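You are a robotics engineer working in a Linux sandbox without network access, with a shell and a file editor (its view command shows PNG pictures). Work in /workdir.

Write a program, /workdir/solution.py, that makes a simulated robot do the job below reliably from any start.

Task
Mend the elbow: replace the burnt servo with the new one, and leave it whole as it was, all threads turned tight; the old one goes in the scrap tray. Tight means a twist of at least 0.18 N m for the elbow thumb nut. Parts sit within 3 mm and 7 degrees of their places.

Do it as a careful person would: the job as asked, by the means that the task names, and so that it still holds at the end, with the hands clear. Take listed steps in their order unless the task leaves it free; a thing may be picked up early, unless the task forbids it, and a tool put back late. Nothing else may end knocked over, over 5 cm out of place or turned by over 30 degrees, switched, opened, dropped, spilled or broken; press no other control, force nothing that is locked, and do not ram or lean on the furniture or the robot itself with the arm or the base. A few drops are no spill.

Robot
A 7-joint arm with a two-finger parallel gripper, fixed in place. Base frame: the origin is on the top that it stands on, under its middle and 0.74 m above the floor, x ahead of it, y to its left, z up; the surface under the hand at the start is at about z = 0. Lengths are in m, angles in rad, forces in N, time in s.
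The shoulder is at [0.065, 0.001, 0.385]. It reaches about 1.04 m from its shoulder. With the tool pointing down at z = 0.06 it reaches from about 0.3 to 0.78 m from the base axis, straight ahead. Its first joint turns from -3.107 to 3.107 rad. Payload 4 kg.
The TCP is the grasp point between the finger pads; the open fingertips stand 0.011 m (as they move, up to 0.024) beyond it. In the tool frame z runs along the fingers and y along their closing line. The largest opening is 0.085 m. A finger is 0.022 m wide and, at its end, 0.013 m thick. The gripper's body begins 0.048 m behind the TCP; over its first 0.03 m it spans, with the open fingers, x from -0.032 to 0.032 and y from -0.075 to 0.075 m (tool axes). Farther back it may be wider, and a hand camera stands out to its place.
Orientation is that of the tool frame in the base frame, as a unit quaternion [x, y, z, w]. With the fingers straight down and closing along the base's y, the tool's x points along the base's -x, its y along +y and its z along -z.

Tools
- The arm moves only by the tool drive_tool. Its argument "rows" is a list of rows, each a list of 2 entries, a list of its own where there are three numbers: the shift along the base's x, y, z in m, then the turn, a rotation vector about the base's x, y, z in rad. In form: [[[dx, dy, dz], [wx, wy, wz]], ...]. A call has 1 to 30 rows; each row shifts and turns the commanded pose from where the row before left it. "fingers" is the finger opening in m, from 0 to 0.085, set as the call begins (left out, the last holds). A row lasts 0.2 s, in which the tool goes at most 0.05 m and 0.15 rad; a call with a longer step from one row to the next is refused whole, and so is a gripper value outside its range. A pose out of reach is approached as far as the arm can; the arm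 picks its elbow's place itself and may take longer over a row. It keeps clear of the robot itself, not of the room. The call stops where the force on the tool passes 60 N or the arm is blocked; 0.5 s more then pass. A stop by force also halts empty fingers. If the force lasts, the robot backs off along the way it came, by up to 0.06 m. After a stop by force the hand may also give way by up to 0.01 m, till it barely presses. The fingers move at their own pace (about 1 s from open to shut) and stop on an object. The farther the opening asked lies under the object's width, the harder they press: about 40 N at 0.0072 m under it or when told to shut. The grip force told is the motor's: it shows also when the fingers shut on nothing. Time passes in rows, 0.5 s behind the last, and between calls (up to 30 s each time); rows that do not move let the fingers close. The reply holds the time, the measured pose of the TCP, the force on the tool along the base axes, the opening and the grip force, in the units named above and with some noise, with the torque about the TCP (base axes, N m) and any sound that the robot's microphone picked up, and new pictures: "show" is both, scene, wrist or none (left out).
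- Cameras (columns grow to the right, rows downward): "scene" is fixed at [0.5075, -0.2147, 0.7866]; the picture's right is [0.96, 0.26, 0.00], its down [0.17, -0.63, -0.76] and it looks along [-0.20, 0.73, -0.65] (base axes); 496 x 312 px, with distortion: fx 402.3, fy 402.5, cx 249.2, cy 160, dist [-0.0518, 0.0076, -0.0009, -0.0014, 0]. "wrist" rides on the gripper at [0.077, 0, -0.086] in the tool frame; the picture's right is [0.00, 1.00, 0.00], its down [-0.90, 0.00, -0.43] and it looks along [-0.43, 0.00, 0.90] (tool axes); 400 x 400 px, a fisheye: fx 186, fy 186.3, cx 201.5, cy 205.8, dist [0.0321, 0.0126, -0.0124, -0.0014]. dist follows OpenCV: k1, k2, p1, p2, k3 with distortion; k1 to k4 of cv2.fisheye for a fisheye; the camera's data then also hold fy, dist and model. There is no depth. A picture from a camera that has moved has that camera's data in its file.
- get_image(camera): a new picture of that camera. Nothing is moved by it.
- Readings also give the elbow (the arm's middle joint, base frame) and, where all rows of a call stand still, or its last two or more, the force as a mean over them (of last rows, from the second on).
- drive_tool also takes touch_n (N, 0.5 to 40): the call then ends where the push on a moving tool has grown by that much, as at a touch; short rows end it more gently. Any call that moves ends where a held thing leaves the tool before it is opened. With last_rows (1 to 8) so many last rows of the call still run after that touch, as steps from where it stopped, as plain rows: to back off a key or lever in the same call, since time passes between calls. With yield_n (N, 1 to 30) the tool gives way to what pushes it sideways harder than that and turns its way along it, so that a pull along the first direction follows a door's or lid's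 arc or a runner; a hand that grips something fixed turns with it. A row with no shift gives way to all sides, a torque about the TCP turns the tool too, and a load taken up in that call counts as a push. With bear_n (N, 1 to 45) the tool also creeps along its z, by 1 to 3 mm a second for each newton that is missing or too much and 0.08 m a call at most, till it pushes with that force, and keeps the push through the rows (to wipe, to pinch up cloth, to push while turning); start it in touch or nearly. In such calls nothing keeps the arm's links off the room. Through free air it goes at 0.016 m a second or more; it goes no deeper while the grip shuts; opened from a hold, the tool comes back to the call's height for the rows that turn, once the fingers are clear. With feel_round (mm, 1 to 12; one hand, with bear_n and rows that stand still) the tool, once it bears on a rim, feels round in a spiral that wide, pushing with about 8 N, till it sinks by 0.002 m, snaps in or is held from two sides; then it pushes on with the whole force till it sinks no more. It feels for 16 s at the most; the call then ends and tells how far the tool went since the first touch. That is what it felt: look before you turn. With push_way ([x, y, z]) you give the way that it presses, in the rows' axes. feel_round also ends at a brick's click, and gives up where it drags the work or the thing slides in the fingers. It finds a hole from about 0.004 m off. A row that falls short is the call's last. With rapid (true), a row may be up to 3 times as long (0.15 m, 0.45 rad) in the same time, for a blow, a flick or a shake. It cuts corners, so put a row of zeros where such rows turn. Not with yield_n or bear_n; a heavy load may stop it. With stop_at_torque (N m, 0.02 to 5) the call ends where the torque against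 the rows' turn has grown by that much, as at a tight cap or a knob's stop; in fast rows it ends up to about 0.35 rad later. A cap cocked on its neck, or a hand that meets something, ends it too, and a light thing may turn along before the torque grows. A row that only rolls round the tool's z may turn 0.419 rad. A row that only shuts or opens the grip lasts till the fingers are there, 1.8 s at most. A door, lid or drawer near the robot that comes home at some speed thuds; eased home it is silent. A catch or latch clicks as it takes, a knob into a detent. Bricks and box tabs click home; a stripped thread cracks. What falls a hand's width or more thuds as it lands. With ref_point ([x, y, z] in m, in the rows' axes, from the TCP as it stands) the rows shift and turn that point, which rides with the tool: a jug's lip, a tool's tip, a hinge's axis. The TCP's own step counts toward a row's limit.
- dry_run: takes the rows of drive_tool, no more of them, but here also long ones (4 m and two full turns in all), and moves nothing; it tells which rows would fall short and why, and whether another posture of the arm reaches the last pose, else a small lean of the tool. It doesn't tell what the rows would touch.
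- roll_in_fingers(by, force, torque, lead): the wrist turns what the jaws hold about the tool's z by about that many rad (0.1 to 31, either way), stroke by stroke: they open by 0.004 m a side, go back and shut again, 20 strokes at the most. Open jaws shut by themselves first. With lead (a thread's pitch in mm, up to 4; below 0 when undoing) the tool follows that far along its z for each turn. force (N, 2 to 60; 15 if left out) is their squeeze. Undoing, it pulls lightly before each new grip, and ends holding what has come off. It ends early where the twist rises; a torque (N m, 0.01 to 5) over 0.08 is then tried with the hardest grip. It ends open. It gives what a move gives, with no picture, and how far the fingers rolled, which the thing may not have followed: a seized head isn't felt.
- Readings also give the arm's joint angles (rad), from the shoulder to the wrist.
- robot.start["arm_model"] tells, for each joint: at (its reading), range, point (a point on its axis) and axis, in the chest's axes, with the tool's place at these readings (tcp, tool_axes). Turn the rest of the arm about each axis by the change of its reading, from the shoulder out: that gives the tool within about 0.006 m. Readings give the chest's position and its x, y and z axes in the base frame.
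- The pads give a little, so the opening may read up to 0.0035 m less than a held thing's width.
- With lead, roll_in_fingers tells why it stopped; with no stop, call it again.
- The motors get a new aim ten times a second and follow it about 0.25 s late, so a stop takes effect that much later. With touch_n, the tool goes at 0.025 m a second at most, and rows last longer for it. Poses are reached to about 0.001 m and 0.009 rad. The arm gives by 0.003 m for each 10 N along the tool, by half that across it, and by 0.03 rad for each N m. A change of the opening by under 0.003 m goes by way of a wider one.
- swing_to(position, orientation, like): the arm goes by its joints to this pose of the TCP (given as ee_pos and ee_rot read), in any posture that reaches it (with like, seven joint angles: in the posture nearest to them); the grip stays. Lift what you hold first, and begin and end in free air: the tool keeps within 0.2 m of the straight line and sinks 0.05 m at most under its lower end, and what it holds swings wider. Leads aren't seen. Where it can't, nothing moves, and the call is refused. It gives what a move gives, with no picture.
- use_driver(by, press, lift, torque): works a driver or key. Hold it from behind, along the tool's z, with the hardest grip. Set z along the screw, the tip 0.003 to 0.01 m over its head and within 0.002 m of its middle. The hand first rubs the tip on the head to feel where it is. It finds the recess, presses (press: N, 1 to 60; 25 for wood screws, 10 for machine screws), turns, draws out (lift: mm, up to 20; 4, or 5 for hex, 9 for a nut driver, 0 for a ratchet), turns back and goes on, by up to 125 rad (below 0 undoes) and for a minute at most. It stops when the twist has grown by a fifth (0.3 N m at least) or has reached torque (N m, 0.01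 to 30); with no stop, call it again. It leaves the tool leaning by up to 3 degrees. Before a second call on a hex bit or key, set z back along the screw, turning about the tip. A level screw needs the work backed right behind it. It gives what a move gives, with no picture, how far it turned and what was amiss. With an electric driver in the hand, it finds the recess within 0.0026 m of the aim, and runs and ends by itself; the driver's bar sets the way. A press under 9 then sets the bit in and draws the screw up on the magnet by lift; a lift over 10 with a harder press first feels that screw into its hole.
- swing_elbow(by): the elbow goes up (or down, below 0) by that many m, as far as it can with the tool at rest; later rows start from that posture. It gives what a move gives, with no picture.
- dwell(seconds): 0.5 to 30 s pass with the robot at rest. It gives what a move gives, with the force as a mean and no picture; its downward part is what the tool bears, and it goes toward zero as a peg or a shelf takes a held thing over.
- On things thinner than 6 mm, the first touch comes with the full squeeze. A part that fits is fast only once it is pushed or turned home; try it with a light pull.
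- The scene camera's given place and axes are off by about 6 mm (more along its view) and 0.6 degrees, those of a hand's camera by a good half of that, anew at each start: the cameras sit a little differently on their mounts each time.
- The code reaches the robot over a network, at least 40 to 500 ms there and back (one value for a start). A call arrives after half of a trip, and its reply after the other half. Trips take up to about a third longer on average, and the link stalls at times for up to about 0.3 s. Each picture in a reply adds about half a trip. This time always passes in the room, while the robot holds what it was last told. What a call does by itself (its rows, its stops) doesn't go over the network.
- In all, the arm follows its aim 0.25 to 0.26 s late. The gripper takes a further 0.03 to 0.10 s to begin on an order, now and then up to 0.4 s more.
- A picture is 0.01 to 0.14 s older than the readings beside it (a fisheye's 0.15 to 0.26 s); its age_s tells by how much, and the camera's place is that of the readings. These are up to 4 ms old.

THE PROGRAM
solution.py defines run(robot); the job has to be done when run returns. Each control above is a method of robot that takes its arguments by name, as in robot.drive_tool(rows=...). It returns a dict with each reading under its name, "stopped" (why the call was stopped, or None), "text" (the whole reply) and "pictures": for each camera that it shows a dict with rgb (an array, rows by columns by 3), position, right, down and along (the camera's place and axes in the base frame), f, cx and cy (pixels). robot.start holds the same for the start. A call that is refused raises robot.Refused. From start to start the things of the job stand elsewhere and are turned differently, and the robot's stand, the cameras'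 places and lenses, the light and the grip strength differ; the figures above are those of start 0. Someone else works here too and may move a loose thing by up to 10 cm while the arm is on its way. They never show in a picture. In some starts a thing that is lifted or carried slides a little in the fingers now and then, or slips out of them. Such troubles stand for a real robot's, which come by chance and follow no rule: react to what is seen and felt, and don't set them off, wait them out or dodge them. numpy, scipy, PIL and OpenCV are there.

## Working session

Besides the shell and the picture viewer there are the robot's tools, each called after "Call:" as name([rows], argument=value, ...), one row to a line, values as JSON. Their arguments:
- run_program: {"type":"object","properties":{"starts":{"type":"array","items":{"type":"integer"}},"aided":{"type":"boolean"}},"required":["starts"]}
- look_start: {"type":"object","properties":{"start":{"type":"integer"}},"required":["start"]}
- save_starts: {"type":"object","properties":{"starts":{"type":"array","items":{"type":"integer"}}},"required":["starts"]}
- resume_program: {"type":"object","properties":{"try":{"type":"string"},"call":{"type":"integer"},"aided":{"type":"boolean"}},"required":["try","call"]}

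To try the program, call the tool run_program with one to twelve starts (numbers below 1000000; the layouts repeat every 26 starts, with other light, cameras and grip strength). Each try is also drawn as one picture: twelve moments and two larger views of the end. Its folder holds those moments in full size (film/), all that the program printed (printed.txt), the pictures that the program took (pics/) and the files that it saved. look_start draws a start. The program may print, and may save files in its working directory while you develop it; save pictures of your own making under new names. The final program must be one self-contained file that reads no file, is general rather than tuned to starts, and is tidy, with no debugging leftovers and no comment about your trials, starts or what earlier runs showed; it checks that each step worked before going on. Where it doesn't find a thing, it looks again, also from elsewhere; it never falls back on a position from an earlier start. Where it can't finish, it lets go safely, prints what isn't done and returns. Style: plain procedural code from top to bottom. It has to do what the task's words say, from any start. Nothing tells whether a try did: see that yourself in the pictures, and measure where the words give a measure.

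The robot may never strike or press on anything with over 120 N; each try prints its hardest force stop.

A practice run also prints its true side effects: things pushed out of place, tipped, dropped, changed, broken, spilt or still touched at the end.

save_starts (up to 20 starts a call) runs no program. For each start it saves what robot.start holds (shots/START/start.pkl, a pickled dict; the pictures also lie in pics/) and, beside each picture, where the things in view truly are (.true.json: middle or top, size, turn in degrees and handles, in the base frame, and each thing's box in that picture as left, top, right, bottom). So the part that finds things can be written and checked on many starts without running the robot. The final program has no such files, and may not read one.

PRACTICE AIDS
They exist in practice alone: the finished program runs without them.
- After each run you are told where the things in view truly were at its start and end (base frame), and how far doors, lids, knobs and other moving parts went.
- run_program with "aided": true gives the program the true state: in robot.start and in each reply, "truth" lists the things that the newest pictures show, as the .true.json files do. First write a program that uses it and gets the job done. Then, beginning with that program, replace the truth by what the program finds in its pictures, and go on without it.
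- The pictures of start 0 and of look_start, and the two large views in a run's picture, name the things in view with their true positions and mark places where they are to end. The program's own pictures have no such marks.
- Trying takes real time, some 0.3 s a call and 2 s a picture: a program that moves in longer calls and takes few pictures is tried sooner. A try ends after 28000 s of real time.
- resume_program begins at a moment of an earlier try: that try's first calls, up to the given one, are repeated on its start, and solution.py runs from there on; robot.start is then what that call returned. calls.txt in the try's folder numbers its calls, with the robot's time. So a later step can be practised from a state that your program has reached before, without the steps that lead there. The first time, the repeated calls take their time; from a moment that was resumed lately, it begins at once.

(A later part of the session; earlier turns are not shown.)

```bash
cd /workdir; wc -l dev/p*.py; cat dev/p1_model.py
```

```text
  235 dev/p1_model.py
  277 dev/p2_see.py
  289 dev/p3_move.py
  350 dev/p4_find.py
  512 dev/p5_job.py
   12 dev/photos.py
    9 dev/pic.py
 1684 total
"""Replace the burnt servo of the elbow joint with the new one."""
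from itertools import product
from types import SimpleNamespace

import cv2
import numpy as np
from scipy import ndimage
from scipy.spatial.transform import Rotation

PI = np.pi
UP = np.array([0.0, 0.0, 1.0])
SIDES = (-1, 1)


# ---------------------------------------------------------------- poses

def frame(x=0.0, y=0.0, z=0.0, yaw=0.0, turn=(0, 0, 0)):
    """A 4 x 4 pose: turned by a rotation vector, then about z, then shifted."""
    pose = np.eye(4)
    pose[:3, :3] = (Rotation.from_rotvec([0, 0, yaw]) * Rotation.from_rotvec(turn)).as_matrix()
    pose[:3, 3] = x, y, z
    return pose


def apply(pose, points):
    return np.asarray(points, float) @ pose[:3, :3].T + pose[:3, 3]


def apply_each(poses, points):
    return points @ poses[:, :3, :3].transpose(0, 2, 1) + poses[:, None, :3, 3]


def inverse(pose):
    return np.linalg.inv(pose)


def raised(pose, by):
    return frame(z=by) @ pose


def wrap(angle):
    return (angle + PI) % (2 * PI) - PI


def yaw_of(pose):
    return np.arctan2(-pose[..., 0, 1], pose[..., 1, 1])


def tilt(pose):
    return np.arccos(np.clip(pose[..., 2, 2], -1, 1))


def turned_about(point, turn):
    return frame(*point, turn=turn) @ frame(*-np.asarray(point))


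def turn_between(a, b):
    return Rotation.from_matrix(b[:3, :3] @ a[:3, :3].T).as_rotvec()


def distance(a, b):
    return np.linalg.norm(a[:3, 3] - b[:3, 3])


def angle(a, b):
    return np.linalg.norm(turn_between(a, b))


def grid(*axes):
    return np.stack(np.meshgrid(*axes, indexing="ij"), -1).reshape(-1, len(axes))


# ---------------------------------------------------------------- shapes

ANGLES = np.radians(np.arange(0, 360, 15))
NORMALS = np.stack([np.cos(ANGLES), np.sin(ANGLES)], 1)


def disc(radius, x=0.0, y=0.0):
    return [(x, y, radius)]


def block(x0, x1, y0, y1, radius=0.5):
    x0, x1, y0, y1 = *sorted([x0, x1]), *sorted([y0, y1])
    return [(x, y, radius) for x in (x0 + radius, x1 - radius) for y in (y0 + radius, y1 - radius)]


def solid(circles, z0, z1, colour=None, rims="top"):
    """An upright prism over the hull of some circles (x, y, radius), all given in mm.

    rims names the outlines that show as edges; a solid without height is a hole's mouth or a mark.
    """
    circles = np.array(circles, float) / 1000
    fine = np.linspace(0, 2 * PI, 181)
    ways = np.stack([np.cos(fine), np.sin(fine)], 1)
    outer = circles[np.argmax(ways @ circles[:, :2].T + circles[:, 2], 1)]
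    hull = outer[:, :2] + outer[:, 2:] * ways
    length = np.r_[0, np.cumsum(np.linalg.norm(np.diff(hull, axis=0), axis=1))]
    count = int(np.clip(length[-1] / 0.002, 12, 120))
    at = (np.arange(count) + 0.5) * length[-1] / count
    facing = np.interp(at, length, fine)
    return SimpleNamespace(
        outline=np.stack([np.interp(at, length, hull[:, k]) for k in (0, 1)], 1),
        normals=np.stack([np.cos(facing), np.sin(facing)], 1),
        corners=circles[:, :2] + circles[:, 2:] * np.sign(circles[:, :2]) * 0.7,
        reach=np.max(NORMALS @ circles[:, :2].T + circles[:, 2], 1),
        z0=z0 / 1000, z1=z1 / 1000, colour=colour, rims=rims)


def shifted(shape, x, y, z):
    return [SimpleNamespace(**{**vars(piece), "outline": piece.outline + [x, y], "z0": piece.z0 + z,
                               "z1": piece.z1 + z, "reach": piece.reach + NORMALS @ [x, y]}) for piece in shape]


def at_height(points, z):
    return np.c_[points, np.full(len(points), z)]


def rims_of(piece):
    return np.vstack([at_height(piece.outline, piece.z0), at_height(piece.outline, piece.z1)])


def points_on(shape):
    """A thin cloud of points over the shape's ends."""
    points = []
    for piece in [piece for piece in shape if piece.z1 > piece.z0]:
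        rims, middle = rims_of(piece), np.r_[piece.outline.mean(0), 0]
        points += [rims[::4], ((rims - middle) * [0.5, 0.5, 1] + middle)[::8]]
    return np.vstack(points)


def depth_in(piece, points):
    """How far points lie inside the outline of a solid."""
    return np.min(piece.reach - points[:, :2] @ NORMALS.T, 1)


def finger_reach(opening):
    """How far the fingertips stand beyond the TCP."""
    return np.interp(opening, [0.02, 0.036, 0.045, 0.06, 0.085], [0.0241, 0.0231, 0.0218, 0.0189, 0.0107])


def hand_shape(opening):
    """Fingers, knuckles, body and camera in the tool frame."""
    half, tip = 500 * opening, 1000 * finger_reach(opening)
    shape = [solid(block(-11, 11, s * half, s * (half + 13)), tip - 45, tip) for s in SIDES]
    shape += [solid(block(-19, 19, s * (half + 2), s * (half + 35)), -70, tip - 44) for s in SIDES]
    shape += [solid(block(-15, 15, s * 45, s * 75), -90, -34) for s in SIDES]
    shape += [solid(block(-8, 8, s * (half + 13), s * (half + 42)), -50, tip - 31) for s in SIDES]
    return shape + [solid(block(-36, 36, -66, 66, 20), -140, -50), solid(block(40, 102, -22, 22, 8), -130, -70)]


WRIST = [solid(disc(50), z - 60, z) for z in (-150, -270)]
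JIG = [
    solid(block(-170, 149.7, -69.7, 69.7), 0, 11.8),
    solid([(-140, 0, 16), (0, 0, 22)], 12, 21.8, "white"),
    solid([(-114.8, 0, 5.8), (-60.2, 0, 5.8)], 21.8, 21.8),
    solid([(0, -50, 12), (0, 50, 12)], 12, 21.8),
    solid(block(-37.3, 15.3, -16, 16), 22, 35.8, rims=""),
    solid(block(-34.3, 12.6, -13.2, 13.2), 35.8, 35.8),
    solid(block(103, 116.4, -20, 20), 12, 71, rims=""),
    *[solid(block(103, 116.4, 16 * s, 20 * s), 71, 79.5) for s in SIDES],
    *[solid(disc(7, 0, 50 * s), 22, 84) for s in SIDES],
    *[solid(disc(3, 0, 50 * s), 84, 103, rims="") for s in SIDES],
    *[solid(disc(3.5, x, 58.2 * s), 11.8, 11.8) for x in (-158.6, 138.3) for s in SIDES]]
SERVO = [
    solid(block(-22.4, 22.4, -12.2, 12.2, 1), 1, 34.4, "dark", "top foot"),
    solid(block(-22.4, 22.4, -12.2, 12.2, 1), 30.8, 30.8),
    solid(disc(8, 11), 34.4, 37, rims=""),
    solid(disc(2.8, 11), 37, 44),
    *[solid(disc(1.3, 19.3 * s, 9.4 * t), 34.9, 34.9) for s in SIDES for t in SIDES]]
BURNT_SERVO = [SimpleNamespace(**{**vars(SERVO[0]), "colour": "scorched"}), *SERVO[1:]]
SERVO_SIDES = [
    solid(block(-22.4, 22.4, -12.2, 12.2, 1), 5.5, 30, rims="foot corners"),
    solid(block(-15.5, 15.5, -12.2, 12.2), 14.5, 27.3, rims="top foot corners")]
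PIN = 0.009
HORN = [
    solid(disc(13.8), 1, 12, "red", "top foot"),
    *[solid(disc(2.2, 0, 9 * s), 12, 19.6) for s in SIDES]]
FOREARM = [
    solid([(-50, 0, 13), (85, 0, 13)], 0.6, 12, "orange", "top foot"),
    solid(disc(17.8, -50), 0.6, 12, "orange", "top foot"),
    solid([(-10.2, 0, 3.3), (40.2, 0, 3.3)], 12, 12),
    solid(disc(3.9, 85.3), 12, 12),
    solid(disc(4.7, -50), 12, 23),
    *[solid(disc(2.5, -50, 9.1 * s), 12, 12) for s in SIDES]]
BRIDGE = [
    solid([(0, -50, 12.9), (0, 50, 12.9)], 0, 10, "grey", "top foot"),
    solid(disc(5.5), 10, 10),
    *[solid(disc(3.5, 0, 50 * s), 10, 10) for s in SIDES]]
NUT = [
    solid(disc(13.5), 3.8, 15, "dark", "top foot"),
    solid(disc(8), 0, 3.8, rims=""),
    solid(disc(5), 15, 15),
    solid(disc(2.7), 15, 15)]
TRAY = [solid(block(-70, 70, -55, 55, 9), 3, 35, "red")]
TRAY_WALLS = [
    solid(block(-70, 70, -55, 55), 0, 4),
    *[solid(block(-70, 70, 51 * s, 55 * s), 0, 35) for s in SIDES],
    *[solid(block(66 * s, 70 * s, -55, 55), 0, 35) for s in SIDES]]


def new_part(name, shape, seat, rise, grips, lead, spots=(), marks=(), metal="steel", alike=(0,), sides=(),
             screwed=False):
    """A part and how it is handled; lengths are given in mm.

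    seat: its place on the jig; rise: the TCP's height over its foot in a grip; grips: the hand's yaw
    against the part and the width there; lead: how far over the seat it begins to engage;
    spots: where else than at its middle it can be gripped;
    alike: turns that leave its outline the same; marks: the tips of its metal pins, which tell these apart;
    sides: further edges that show when it has fallen over.
    """
    body = np.vstack([rims_of(piece) for piece in shape if piece.colour])
    return SimpleNamespace(
        name=name, shape=shape, middle=(body.min(0) + body.max(0)) / 2, size=np.ptp(body, axis=0),
        seat=np.array(seat) / 1000, rise=rise / 1000, lead=lead / 1000, spots=np.array([(0, 0), *spots]) / 1000,
        grips=[(yaw, width / 1000) for yaw, width in grips], marks=np.reshape(marks, (-1, 3)) / 1000,
        metal=metal, alike=alike, in_full=[*shape, *sides], screwed=screwed, round=len(shape[0].corners) == 1,
        pose=None, placed=False)


def new_parts():
    """The nuts, bridge, forearm, horn and burnt servo in the order of taking off, then the new servo."""
    across, along, all_round = (PI / 2, -PI / 2), (0, PI), np.arange(8) * PI / 4
    servo = dict(seat=(-11, 0, 22), rise=42, lead=14, marks=[(11, 0, 44)], metal="brass", alike=(0, PI),
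                 sides=SERVO_SIDES, grips=[*product(across, [45]), *product(along, [24.4])])
    return [
        *[new_part(name, NUT, (0, y, 94), 26.5, product(all_round, [27.4]), 9, screwed=True)
          for name, y in (("front nut", -50), ("back nut", 50))],
        new_part("bridge", BRIDGE, (0, 0, 84), 26, product(across, [26]), 19, spots=product([0], (-44, -22, 22, 44))),
        new_part("forearm", FOREARM, (50, 0, 71), 25.5, product(along, [26]), 9,
                 spots=product((-20, 20, 45, 70), [0]), marks=[(-50, 0, 23)]),
        new_part("horn", HORN, (0, 0, 59), 26, product(all_round, [28]), 7,
                 marks=[(0, 9, 19.6), (0, -9, 19.6)], alike=np.radians(np.arange(-90, 90, 4))),
        new_part("burnt servo", BURNT_SERVO, **servo),
        new_part("new servo", SERVO, **servo)]
```

```bash
cd /workdir; cat dev/p2_see.py
```

```text
# ---------------------------------------------------------------- pictures

def camera_pose(view, mount=None):
    """Where the camera of a view really stood, given the error of its mount."""
    mount = view.mount if mount is None else mount
    return view.given @ frame(*mount[:3], turn=mount[3:])


def project(view, points, mount=None):
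    camera = camera_pose(view, mount)
    x, y, z = np.moveaxis((points - camera[:3, 3]) @ camera[:3, :3], -1, 0)
    lens, k = view.lens, view.lens["dist"]
    if lens["model"] == "fisheye":
        radius = np.hypot(x, y) + 1e-12
        angle = np.minimum(np.arctan2(radius, z), 1.3)
        s = angle * angle
        scale = angle * (1 + s * (k[0] + s * (k[1] + s * (k[2] + s * k[3])))) / radius
        u, v = x * scale, y * scale
    else:
        x, y = x / np.maximum(z, 1e-3), y / np.maximum(z, 1e-3)
        s = np.minimum(x * x + y * y, 2)
        scale = 1 + s * (k[0] + s * (k[1] + s * k[4]))
        u = x * scale + 2 * k[2] * x * y + k[3] * (s + 2 * x * x)
        v = y * scale + 2 * k[3] * x * y + k[2] * (s + 2 * y * y)
    return np.stack([lens["f"] * u + lens["cx"], lens["fy"] * v + lens["cy"]], -1)


def sample(image, pixels):
    """The image's values at an array of pixel positions; zero outside."""
    flat = pixels.reshape(-1, 2).astype(np.float32)
    rows = np.pad(flat, ((0, 1024 - len(flat) % 1024), (0, 0))).reshape(-1, 1024, 2)
    values = cv2.remap(image, rows, None, cv2.INTER_LINEAR)
    return values.reshape(-1, *image.shape[2:])[:len(flat)].reshape(*pixels.shape[:-1], *image.shape[2:])


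def paint(mask, view, points, value):
    """Fill the outline that a convex heap of points has in the picture."""
    hull = cv2.convexHull(np.round(project(view, points)).astype(np.int32))
    cv2.fillConvexPoly(mask, hull, value)


def tool_pose(reply):
    return frame(*reply["ee_pos"], turn=Rotation.from_quat(reply["ee_rot"]).as_rotvec())


def ramp(value, low, high):
    return np.clip((value - low) / (high - low), 0, 1)


def colours_of(view):
    """For each colour of the job, how much each pixel has it. Colours are judged against the bench's wood."""
    red, green, blue = np.moveaxis(np.log(view.rgb + 8), -1, 0)
    tone = np.stack([red - green, blue - green, green], -1)
    tan = (view.clear > 0) & (green > 3.8) & (abs(red - green - 0.17) < 0.17) & (abs(blue - green + 0.45) < 0.27)
    wood = np.median(tone[tan], 0) if tan.sum() > 500 else [0.15, -0.3, 5.1]
    warm, cool, light = np.moveaxis(tone - wood, -1, 0).astype(np.float32)
    neutral = ramp(cool - warm, 0.15, 0.3)
    bluish = ramp(cool - warm, 0.55, 0.7)
    pink = ramp(warm, 0, 0.07) * ramp(cool, 0.14, 0.21) * ramp(light, -0.15, 0)
    ruddy = np.maximum(ramp(warm + cool, 0.33, 0.5) * ramp(warm, 0.15, 0.3), pink)
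    brown = ramp(abs(warm - 0.14), 0.22, 0.17) * ramp(light, -0.12, -0.3) * ramp(warm + cool, 0.06, 0.12)
    black = ramp(light, -0.8, -1.05) * ramp(warm, 0.2, 0.1)
    dark = np.max([ramp(cool, 0.05, 0.17) * ramp(light, 0, -0.25) * (1 - ruddy), black, bluish], 0)
    return {
        "wood": ramp(np.hypot(warm / 0.1, cool / 0.17), 1.2, 0.8) * ramp(light, -1.3, -0.9),
        "white": neutral * ramp(light, -0.4, -0.1),
        "grey": neutral * ramp(light, -1.2, -0.8) * ramp(light, 0.35, 0.15),
        "dark": dark,
        "blue": bluish,
        "scorched": np.maximum(dark - bluish, brown),
        "steel": neutral,
        "brass": ramp(cool, -0.05, -0.18) * ramp(warm, 0.17, 0.1),
        "orange": ramp(warm, 0.08, 0.16) * ramp(warm - cool, 0, 0.1) * (1 - ruddy),
        "red": ruddy}


def view_of(reply, camera, mount, holding=False):
    """A picture with its camera's pose and a mask of the pixels that show the scene or a held part."""
    lens = reply["pictures"][camera]
    view = SimpleNamespace(lens=lens, mount=mount, given=np.eye(4), tool=tool_pose(reply))
    view.given[:3] = np.array([lens["right"], lens["down"], lens["along"], lens["position"]]).T
    view.rgb = cv2.GaussianBlur(lens["rgb"].astype(np.float32), (0, 0), 0.6)
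    view.clear = np.ones(view.rgb.shape[:2], np.float32)
    if lens["model"] == "fisheye":
        rows, columns = np.indices(view.clear.shape)
        view.clear[np.hypot(columns - lens["cx"], rows - lens["cy"]) > 1.1 * lens["f"]] = 0
        view.clear[rows > lens["cy"] + 0.63 * lens["f"]] = 0
        for piece in hand_shape(reply["gripper_width"])[:6]:
            paint(view.clear, view, apply(view.tool, rims_of(piece)), 0)
        view.clear = cv2.erode(view.clear, np.ones((5, 5)))
        if holding:
            half = reply["gripper_width"] / 2 - 0.001
            paint(view.clear, view, apply(view.tool, grid([0.011], [-half, half], [-0.018, 0.03])), 1)
    view.colours = colours_of(view)
    return view


def hidden(points, eye, things):
    """Which points the eye can't see because one of the things (shape, pose) is in the way."""
    result = np.zeros(len(points), bool)
    for shape, pose in things:
        back = inverse(pose)
        start = apply(back, points)
        ray = apply(back, eye) - start
        for piece in shape:
            if piece.z1 == piece.z0:
                continue
            depth = np.c_[piece.reach - start[:, :2] @ NORMALS.T, piece.z1 - start[:, 2], start[:, 2] - piece.z0]
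            rate = np.c_[ray[:, :2] @ NORMALS.T, ray[:, 2], -ray[:, 2]] + 1e-12
            crossing = (depth - 0.0003) / rate
            enters = np.max(np.where(rate < 0, crossing, 0), 1)
            leaves = np.min(np.where(rate > 0, crossing, 1), 1)
            result |= np.maximum(enters, 0) < leaves
    return result


def edges_of(shape):
    """Points along the shape's edges, and the edges' directions there."""
    points, ways = [], []
    for piece in shape:
        keep = np.ones(len(piece.outline), bool)
        for other in shape:
            if other is not piece and (other.z0, other.z1) == (piece.z0, piece.z1) and other.z1 > other.z0:
                keep &= depth_in(other, piece.outline) < 0.0003
        for rim, z in (("top", piece.z1), ("foot", piece.z0)):
            if rim in piece.rims:
                points.append(at_height(piece.outline[keep], z))
                ways.append(at_height(piece.normals[keep, ::-1] * [-1, 1], 0))
        for z in np.arange(piece.z0 + 0.001, piece.z1, 0.002) if "corners" in piece.rims else []:
            points.append(at_height(piece.corners, z))
            ways.append(np.tile(UP, (len(piece.corners), 1)))
    return np.vstack(points), np.vstack(ways)


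def match_edges(view, points, ways, mount, radius):
    """For each model edge point: the nearby picture edge, its normal and its contrast."""
    pixels = project(view, points, mount)
    along = project(view, points + 0.0005 * ways, mount) - pixels
    along /= np.linalg.norm(along, axis=1, keepdims=True) + 1e-12
    across = along[:, ::-1] * [1, -1]
    offsets = np.arange(-radius - 1, radius + 1.01, 0.5)
    line = pixels[:, None] + offsets[:, None] * across[:, None]
    profile = sum(sample(view.rgb, line + step * along[:, None]) for step in (-1, 0, 1)) / 3
    slope = np.linalg.norm(profile[:, 2:] - profile[:, :-2], axis=2)
    before, middle, after = slope[:, :-2], slope[:, 1:-1], slope[:, 2:]
    peaks = np.where((middle >= before) & (middle > after), middle, 0)
    best = np.argmax(np.sqrt(peaks) * np.exp(-0.5 * (offsets[2:-2] / radius) ** 2), 1)
    each = np.arange(len(points))
    a, b, c = before[each, best], middle[each, best], after[each, best]
    offset = offsets[2:-2][best] + 0.25 * np.clip((a - c) / (a - 2 * b + c - 1e-9), -1, 1)
    return pixels + offset[:, None] * across, across, peaks[each, best]


def fit(views, shape, pose, leeway, axes=None, others=(), radii=(4, 3, 2, 1.5, 1.5)):
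    """Move the shape till its edges lie on those in the pictures.

    leeway is how far it may plausibly be off along and about the axes (its own, if none are given);
    six more figures let the camera's mount vary too. Returns the pose, the share of its visible
    edges that were found, and the mount's error.
    """
    points, ways = edges_of(shape)
    axes = pose if axes is None else axes
    scale = np.pad(leeway, (0, 12 - len(leeway)))
    free = np.flatnonzero(scale)

    def state(x):
        change = np.zeros(12)
        change[free] = x * scale[free]
        return axes @ frame(*change[:3], turn=change[3:6]) @ inverse(axes) @ pose, views[0].mount + change[6:]

    def misfit(x):
        now, mount = state(x)
        return np.concatenate([np.sum((project(view, apply(now, points[seen]), mount) - target) * across, 1)
                               for view, seen, target, across, _ in matches])

    x = np.zeros(len(free))
    for span in radii:
        now, mount = state(x)
        world, matches = apply(now, points), []
        for view in views:
            seen = sample(view.clear, project(view, world, mount)) > 0.99
            seen &= ~hidden(world, camera_pose(view, mount)[:3, 3], [(shape, now), *others])
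            if seen.any():
                found = match_edges(view, world[seen], ways[seen] @ now[:3, :3].T, mount, span)
                matches.append((view, seen, *found))
        if sum(match[1].sum() for match in matches) < 12:
            return pose, 0.0, views[0].mount
        contrast = np.concatenate([match[4] for match in matches])
        error = misfit(x)
        slopes = np.array([(misfit(x + 0.01 * step) - error) / 0.01 for step in np.eye(len(x))]).T
        change = np.zeros(len(x))
        for _ in range(6):
            weight = np.minimum(contrast / 25, 1) ** 2 / (1 + ((error + slopes @ change) / (0.25 * span)) ** 2)
            change = -np.linalg.solve(slopes.T * weight @ slopes + np.eye(len(x)), slopes.T * weight @ error + x)
        x += change
    found = (np.abs(misfit(x)) < 0.7) & (contrast > 6)
    return state(x)[0], found.mean(), state(x)[1]


def by_pins(view, pose):
    """The horn's pose, turned so that the picture is mirrored about each pin; for pins seen one behind the other."""
    eye = camera_pose(view)[:3, 3]
    offsets, turn = np.arange(-50, 51) * 0.0001, 0
    for side in SIDES:
        line = apply(pose, grid([0], [PIN * side], np.linspace(0.014, 0.021, 8)))
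        across = np.cross(line[-1] - eye, pose[:3, 2])
        if abs(across @ pose[:3, 0]) < 0.9 * np.linalg.norm(across):
            return pose
        strips = sample(view.rgb, project(view, line[:, None] + offsets[:, None] * pose[:3, 0]))
        windows = np.lib.stride_tricks.sliding_window_view(strips, 61, 1)
        skew = np.sum((windows - windows[..., ::-1]) ** 2, (0, 2, 3)) / windows.var(3).sum((0, 2))
        turn -= side * offsets[30 + np.argmin(skew)] / (2 * PIN)
    return pose @ frame(yaw=turn)


def agreement(views, shape, poses, slack=0.0):
    """For each pose, how well the shape's colours show inside its outline and end there: 1 at best, 0 for not."""
    score, seen, full = np.zeros(len(poses)), np.zeros(len(poses)), 0
    for piece in [piece for piece in shape if piece.colour]:
        keep = np.arange(len(piece.outline)) % (1 + len(piece.outline) // 20) == 0
        for other in shape:
            if other is not piece and other.z1 > other.z0 and other.z1 >= piece.z1:
                keep &= depth_in(other, piece.outline) < -0.001
        outline, normals = piece.outline[keep], piece.normals[keep]
        full += len(outline) * 2
        for view in views:
            eye = np.einsum("nji,nj->ni", poses[:, :3, :3], camera_pose(view)[:3, 3] - poses[:, :3, 3])
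            outward = (eye[:, :2] @ normals.T - np.sum(outline * normals, 1))[..., None]
            middle, half = (piece.z1 + piece.z0) / 2, (piece.z1 - piece.z0) / 2
            over = eye[:, 2, None, None] - middle
            end = -np.sign(outward * over)
            rim = at_height(outline, middle) + end * half * UP
            away = (abs(over) * at_height(normals, 0) + end * abs(outward) * UP) / np.hypot(over, outward)
            sign = view.clear * (2 * view.colours[piece.colour] - 1)
            for out, weight in ((-0.003 - slack, 1), (0.005 + slack, -1)):
                pixels = project(view, apply_each(poses, rim + out * away))
                score += weight * sample(sign, pixels).sum(1)
                seen += sample(view.clear, pixels).sum(1)
    return score / np.maximum(seen, 0.7 * full)


def scores_of(views, shape, poses, slack=0.0):
    return np.concatenate([agreement(views, shape, poses[k:k + 5000], slack) for k in range(0, len(poses), 5000)])


def spread(places, turns):
    """The poses with each of the turns at each of the places."""
    poses = np.tile(turns, (len(places), 1, 1))
    poses[:, :3, 3] += np.repeat(places, len(turns), 0)
    return poses


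def yaws(angles):
    return np.array([frame(yaw=yaw) for yaw in angles])


def best_match(views, shape, poses, slack=0.0):
    """The best of the poses by colour, bettered by small level shifts and turns, and its score."""
    if not len(poses):
        return None, 0.0
    best = poses[np.argmax(scores_of(views, shape, poses, slack))]
    steps = np.linspace(-0.006, 0.006, 7)
    turns = yaws(np.linspace(-0.12, 0.12, 7)) @ frame(*-best[:3, 3]) @ best
    poses = spread(best[:3, 3] + grid(steps, steps, [0]), turns)
    scores = agreement(views, shape, poses)
    return poses[np.argmax(scores)], scores.max()


def showing(views, colour, points):
    """Which points have the colour close by in most of the views that show them."""
    votes = np.zeros(len(points))
    for view in views:
        pixels = project(view, points)
        votes += sample(view.clear, pixels) * (sample(cv2.dilate(view.colours[colour], np.ones((5, 5))), pixels) - 0.4)
    return votes > 0
```

```bash
cd /workdir; cat dev/p3_move.py
```

```text
# ---------------------------------------------------------------- the bench

CELL = 0.0025
MAP_CORNER, MAP_SIZE = np.array([-0.65, -0.45]), (520, 360)
MAP_POINTS = at_height(MAP_CORNER + CELL * grid(*map(np.arange, MAP_SIZE)), 0)
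OFF_THE_WALL = MAP_POINTS[:, 1].reshape(MAP_SIZE) < 0.3


def cells_of(job, points):
    """The cells of the bench's map, which lies in the jig's frame, under some points, and the points' heights."""
    local = apply(inverse(job.jig), points)
    index = np.clip(np.round((local[..., :2] - MAP_CORNER) / CELL).astype(int), 0, np.array(MAP_SIZE) - 1)
    return index[..., 0], index[..., 1], local[..., 2]


def footprint(job, points):
    rows, columns, _ = cells_of(job, points)
    hull = cv2.convexHull(np.c_[columns, rows].astype(np.int32))
    return cv2.fillConvexPoly(np.zeros(MAP_SIZE, np.uint8), hull, 1) > 0


def depth_inside(mask):
    return CELL * cv2.distanceTransform(mask.astype(np.uint8), cv2.DIST_L2, 5)


def things(job, but=None):
    """The shapes and poses of all known things that stand on the bench."""
    known = [(JIG, job.jig), (TRAY_WALLS, job.tray)]
    known += [(part.shape, part.pose) for part in job.parts if part is not but and part is not job.held]
    return [(shape, pose) for shape, pose in known if pose is not None]


def largest_patch(mask, thinnest):
    patches, _ = ndimage.label(ndimage.binary_opening(mask, iterations=thinnest))
    return patches == 1 + np.argmax(np.bincount(patches.ravel(), minlength=2)[1:])


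def map_bench(job, views):
    """Map where the bench top is, and where something unknown stands on it."""
    wood, other = np.zeros(MAP_SIZE, bool), np.zeros(MAP_SIZE, bool)
    for view in views:
        open_view = np.ones_like(view.clear)
        for shape, pose in things(job):
            for piece in shape:
                paint(open_view, view, apply(pose, rims_of(piece)), 0)
        pixels = project(view, apply(job.jig, MAP_POINTS)).reshape(*MAP_SIZE, 2)
        seen = sample(view.clear * cv2.erode(open_view, np.ones((7, 7))), pixels) > 0.99
        is_wood = sample(largest_patch(view.clear * view.colours["wood"] > 0.5, 2).astype(np.float32), pixels) > 0.5
        wood |= seen & is_wood
        other |= seen & ~is_wood
    wood = largest_patch(wood, 3)
    top = footprint(job, apply(job.jig, MAP_POINTS[wood.ravel()]))
    unknown = ndimage.binary_opening(top & other & ~wood, iterations=2)
    unknown = ndimage.binary_fill_holes(ndimage.binary_closing(unknown, iterations=8))
    job.margin = depth_inside(top & OFF_THE_WALL)
    job.unknown = np.where(unknown, np.minimum(0.1 + 0.025 * np.ceil(depth_inside(unknown) / 0.0125), 0.3), 0)


def height_map(job, known):
    heights = job.unknown.copy()
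    for shape, pose in known:
        for piece in [piece for piece in shape if piece.z1 > piece.z0]:
            rims = apply(pose, rims_of(piece))
            under = footprint(job, rims)
            heights[under] = np.maximum(heights[under], round(cells_of(job, rims)[2].max(), 3))
    return heights


def sinking(job, heights, poses, points):
    """For each pose, how far it has to rise till none of its points is under the heights of a map."""
    rows, columns, z = cells_of(job, apply_each(poses, points))
    return np.max(heights[rows, columns] - z, 1)


def room_among(job, known):
    """For each height that occurs, a map of the level distance to whatever stands higher; below 0 inside it."""
    heights = height_map(job, known)
    levels = np.unique(heights)
    gaps = [depth_inside(heights <= level) - depth_inside(heights > level) for level in levels]
    return levels, np.minimum(np.array(gaps) - CELL / 2, 0.1)


def clearance(job, room, poses, points):
    """For each pose, the least level gap between the points that ride on it and the room's things."""
    levels, gaps = room
    rows, columns, heights = cells_of(job, apply_each(np.reshape(poses, (-1, 4, 4)), points))
    return gaps[np.maximum(np.searchsorted(levels, heights, "right") - 1, 0), rows, columns].min(1)


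# ---------------------------------------------------------------- moving

FIRST_AXIS = np.array([0.06, 0.0, 0.0])
SHOULDER = np.array([0.065, 0.0, 0.385])
UPPER_ARM, LOWER_ARM, HAND_LENGTH = 0.421, 0.314, 0.31
ARM_LENGTH = 0.728
MOST_TWIST = 2.8
TRUST_IN_READING = 0.4
PAD = 0.015
LOOKOUT = 0.35
STILL = [[0, 0, 0], [0, 0, 0]]


def pointing_down(x=0.0, y=0.0, z=0.0, yaw=0.0, pitch=0.0):
    return frame(x, y, z, yaw, turn=(0, PI + pitch, 0))


def bearing(pose):
    return np.arctan2(pose[..., 1, 3], pose[..., 0, 3] - FIRST_AXIS[0])


def radius(pose):
    return np.hypot(pose[..., 1, 3], pose[..., 0, 3] - FIRST_AXIS[0])


def heading(tool):
    """The yaw that the tool has once its lean is taken out."""
    return np.arctan2(-tool[..., 0, 1] - tool[..., 1, 0], tool[..., 1, 1] - tool[..., 0, 0])


def plumb(tool):
    return pointing_down(*tool[:3, 3], heading(tool))


def twist(tool):
    """About what the last joint reads at this pose; at 0 the hand's camera is on the far side."""
    return wrap(heading(tool) - bearing(tool) + PI)


def hand_over(pose, z, turned=0.0, farthest=0.68):
    """A pose of the hand at a height over a thing, or as near to that as the arm comes with ease."""
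    way, out = bearing(pose), np.clip(radius(pose), 0.33, farthest)
    return pointing_down(FIRST_AXIS[0] + out * np.cos(way), out * np.sin(way), z, way - PI + turned)


def within_reach(tool, pivot=(0, 0, PAD)):
    """The pose, leant outward about the pivot as far as the arm's length demands."""
    about = frame(*apply(tool, pivot), yaw=bearing(tool))
    for lean in np.arange(0, 0.8, 0.004):
        leant = about @ frame(turn=(0, -lean, 0)) @ inverse(about) @ tool
        if np.linalg.norm(apply(leant, [0, 0, -HAND_LENGTH]) - SHOULDER) < ARM_LENGTH:
            break
    return leant


def leans(tools):
    return tools[..., 2, 2] > -0.94


def at_ease(job, tools):
    """Which poses the arm takes with its elbow on top, its wrist over known ground, and no joint near an end."""
    wrists = tools @ frame(z=-HAND_LENGTH)
    length = np.linalg.norm(wrists[:, :3, 3] - SHOULDER, axis=1, keepdims=True)
    line = (wrists[:, :3, 3] - SHOULDER) / length
    side = np.cross(UP, line) / np.linalg.norm(line[:, :2], axis=1, keepdims=True)
    dip = np.arccos(np.clip((LOWER_ARM ** 2 + length ** 2 - UPPER_ARM ** 2) / (2 * LOWER_ARM * length), -1, 1))
    lower_arm = np.cos(dip) * line + np.sin(dip) * np.cross(side, line)
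    x, y, z = np.einsum("ni,nij->jn", lower_arm, tools[:, :3, :3])
    bent = (np.sum(np.cross(lower_arm, tools[:, :3, 2]) * side, 1) > 0.15) & (abs(np.arctan2(y, x)) < 2.6)
    in_line = abs(np.sum(tools[:, :3, 2] * side, 1)) < 0.06
    known = (job.margin[cells_of(job, wrists[:, :3, 3])[:2]] > 0.06) | (radius(wrists) < radius(tools) + 0.03)
    in_reach = (radius(wrists) > 0.26) & (length[:, 0] < ARM_LENGTH - 0.02) & (z > -0.3) & (abs(twist(tools)) < 2.6)
    return (bent | in_line) & known & in_reach


def path(start, goal, joint, step):
    """Poses from start to goal, round the robot's base and turning the way that the last joint allows."""
    swing = wrap(bearing(goal) - bearing(start))
    spin = twist(goal) - joint - wrap(twist(start) - joint)
    spin = wrap(spin) if abs(wrap(spin)) < 0.3 else spin
    lean0, lean1 = (turn_between(plumb(pose), pose) for pose in (start, goal))
    length = distance(start, goal) * (1.6 if abs(swing) > 1 else 1)
    count = int(max(length / step, (abs(spin + swing) + np.linalg.norm(lean1 - lean0)) / 0.13)) + 1
    poses = []
    for share in np.linspace(0, 1, count + 1):
        pose = frame(turn=lean0 + share * (lean1 - lean0)) @ pointing_down(yaw=heading(start) + share * (spin + swing))
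        pose[:3, 3] = start[:3, 3] + share * (goal[:3, 3] - start[:3, 3])
        if abs(swing) > 1:
            way, out = bearing(start) + share * swing, radius(start) + share * (radius(goal) - radius(start))
            pose[:2, 3] = FIRST_AXIS[0] + out * np.cos(way), out * np.sin(way)
        poses.append(pose)
    return poses


def rows_along(poses):
    return [[(b[:3, 3] - a[:3, 3]).tolist(), turn_between(a, b).tolist()] for a, b in zip(poses, poses[1:])]


def last_joint(job):
    return job.reply["joint angles"][6]


def take_reply(job, reply):
    """Note a reply after which the arm's aim is wherever the tool stands."""
    job.reply, job.aim = reply, tool_pose(reply)


def move(job, goal, step=0.045, **options):
    """Drive the tool to the goal; False if it was stopped or fell short."""
    goal = within_reach(goal, job.grip[:3, 3] if job.held else (0, 0, PAD))
    rows = rows_along(path(job.aim, goal, last_joint(job), step))
    for first in range(0, len(rows), 30):
        take_reply(job, job.robot.drive_tool(rows=rows[first:first + 30], **options))
        if job.reply["stopped"]:
            return False
    if distance(job.aim, goal) > 0.008 or angle(job.aim, goal) > 0.05:
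        return False
    job.aim = frame(*TRUST_IN_READING * (job.aim[:3, 3] - goal[:3, 3])) @ goal
    return True


def route(job, goal):
    """The corners of the lowest way to over the goal that passes over all things. The hand leans only on the spot."""
    points = points_on(hand_shape(job.reply["gripper_width"]) + WRIST)
    if job.held:
        points = np.vstack([points, apply(job.grip, points_on(job.held.shape))])
    heights = cv2.dilate(height_map(job, things(job)), cv2.getStructuringElement(cv2.MORPH_ELLIPSE, (11, 11)))
    stops, corners = [job.aim, *[plumb(pose) for pose in (job.aim, goal) if leans(pose)], goal], []
    for start, end in zip(stops, stops[1:]):
        z = max(min(start[2, 3], LOOKOUT), end[2, 3])
        for _ in range(2):
            way = path(*[within_reach(at_level(pose, z)) for pose in (start, end)], last_joint(job), 0.015)
            z += max(sinking(job, heights, np.array(way), points).max() + 0.018, 0)
        corners += [at_level(pose, max(min(z, LOOKOUT), end[2, 3])) for pose in (start, end)]
    return corners


def can_reach(job, tool):
    """Whether the arm can come over this pose and go down to it."""
    poses = [job.aim]
    for corner in route(job, raised(tool, 0.06)):
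        poses += path(poses[-1], within_reach(corner), last_joint(job), 1)[:0:-4][::-1]
    return "would fall short" not in job.robot.dry_run(rows=rows_along([*poses, tool]))["text"]


def set_fingers(job, opening):
    job.reply = job.robot.drive_tool(rows=[STILL], fingers=opening)


def holds(job):
    return abs(job.reply["gripper_width"] - job.width + 0.001) < 0.004


def at_level(pose, z):
    return raised(pose, z - pose[2, 3])


def rise(job, z):
    """Go straight up to a height, unless the tool is there already."""
    return job.aim[2, 3] > z - 0.001 or move(job, at_level(job.aim, z))


def lift_out(job):
    """Draw the held part gently off what it stands on. False if it is left behind."""
    lifted = move(job, raised(job.aim, job.held.lead + 0.004), step=0.003, touch_n=15)
    if holds(job) and not lifted:
        raise RuntimeError(f"the {job.held.name} doesn't come free")
    return lifted


def lift_elbow(job):
    """Bring the arm's elbow back on top; it drifts sideways while the hand turns."""
    plane = frame(*FIRST_AXIS, yaw=bearing(job.aim @ frame(z=-HAND_LENGTH)))
    if abs(apply(inverse(plane), job.reply["elbow"])[1]) > 0.1:
        take_reply(job, job.robot.swing_elbow(by=0.3))


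def travel(job, goal):
    """Go up, across and down to the goal, feeling for anything in the way over the last stretch."""
    first, *corners = route(job, goal)
    if job.held and first[2, 3] > job.aim[2, 3] + 0.01 and not lift_out(job):
        return False
    if not rise(job, first[2, 3]):
        return False
    for corner in corners:
        if not move(job, corner):
            return False
        if corner is not corners[-1] or not job.held:
            lift_elbow(job)
    over = corners[-1][2, 3] - goal[2, 3]
    if over > 0.055 and not move(job, raised(goal, 0.04)):
        return False
    return over < 0.001 or move(job, goal, step=0.02, touch_n=4)


def look(job):
    job.reply = job.robot.drive_tool(rows=[STILL], show="wrist")
    return view_of(job.reply, "wrist", job.mount, holding=job.held is not None)
```

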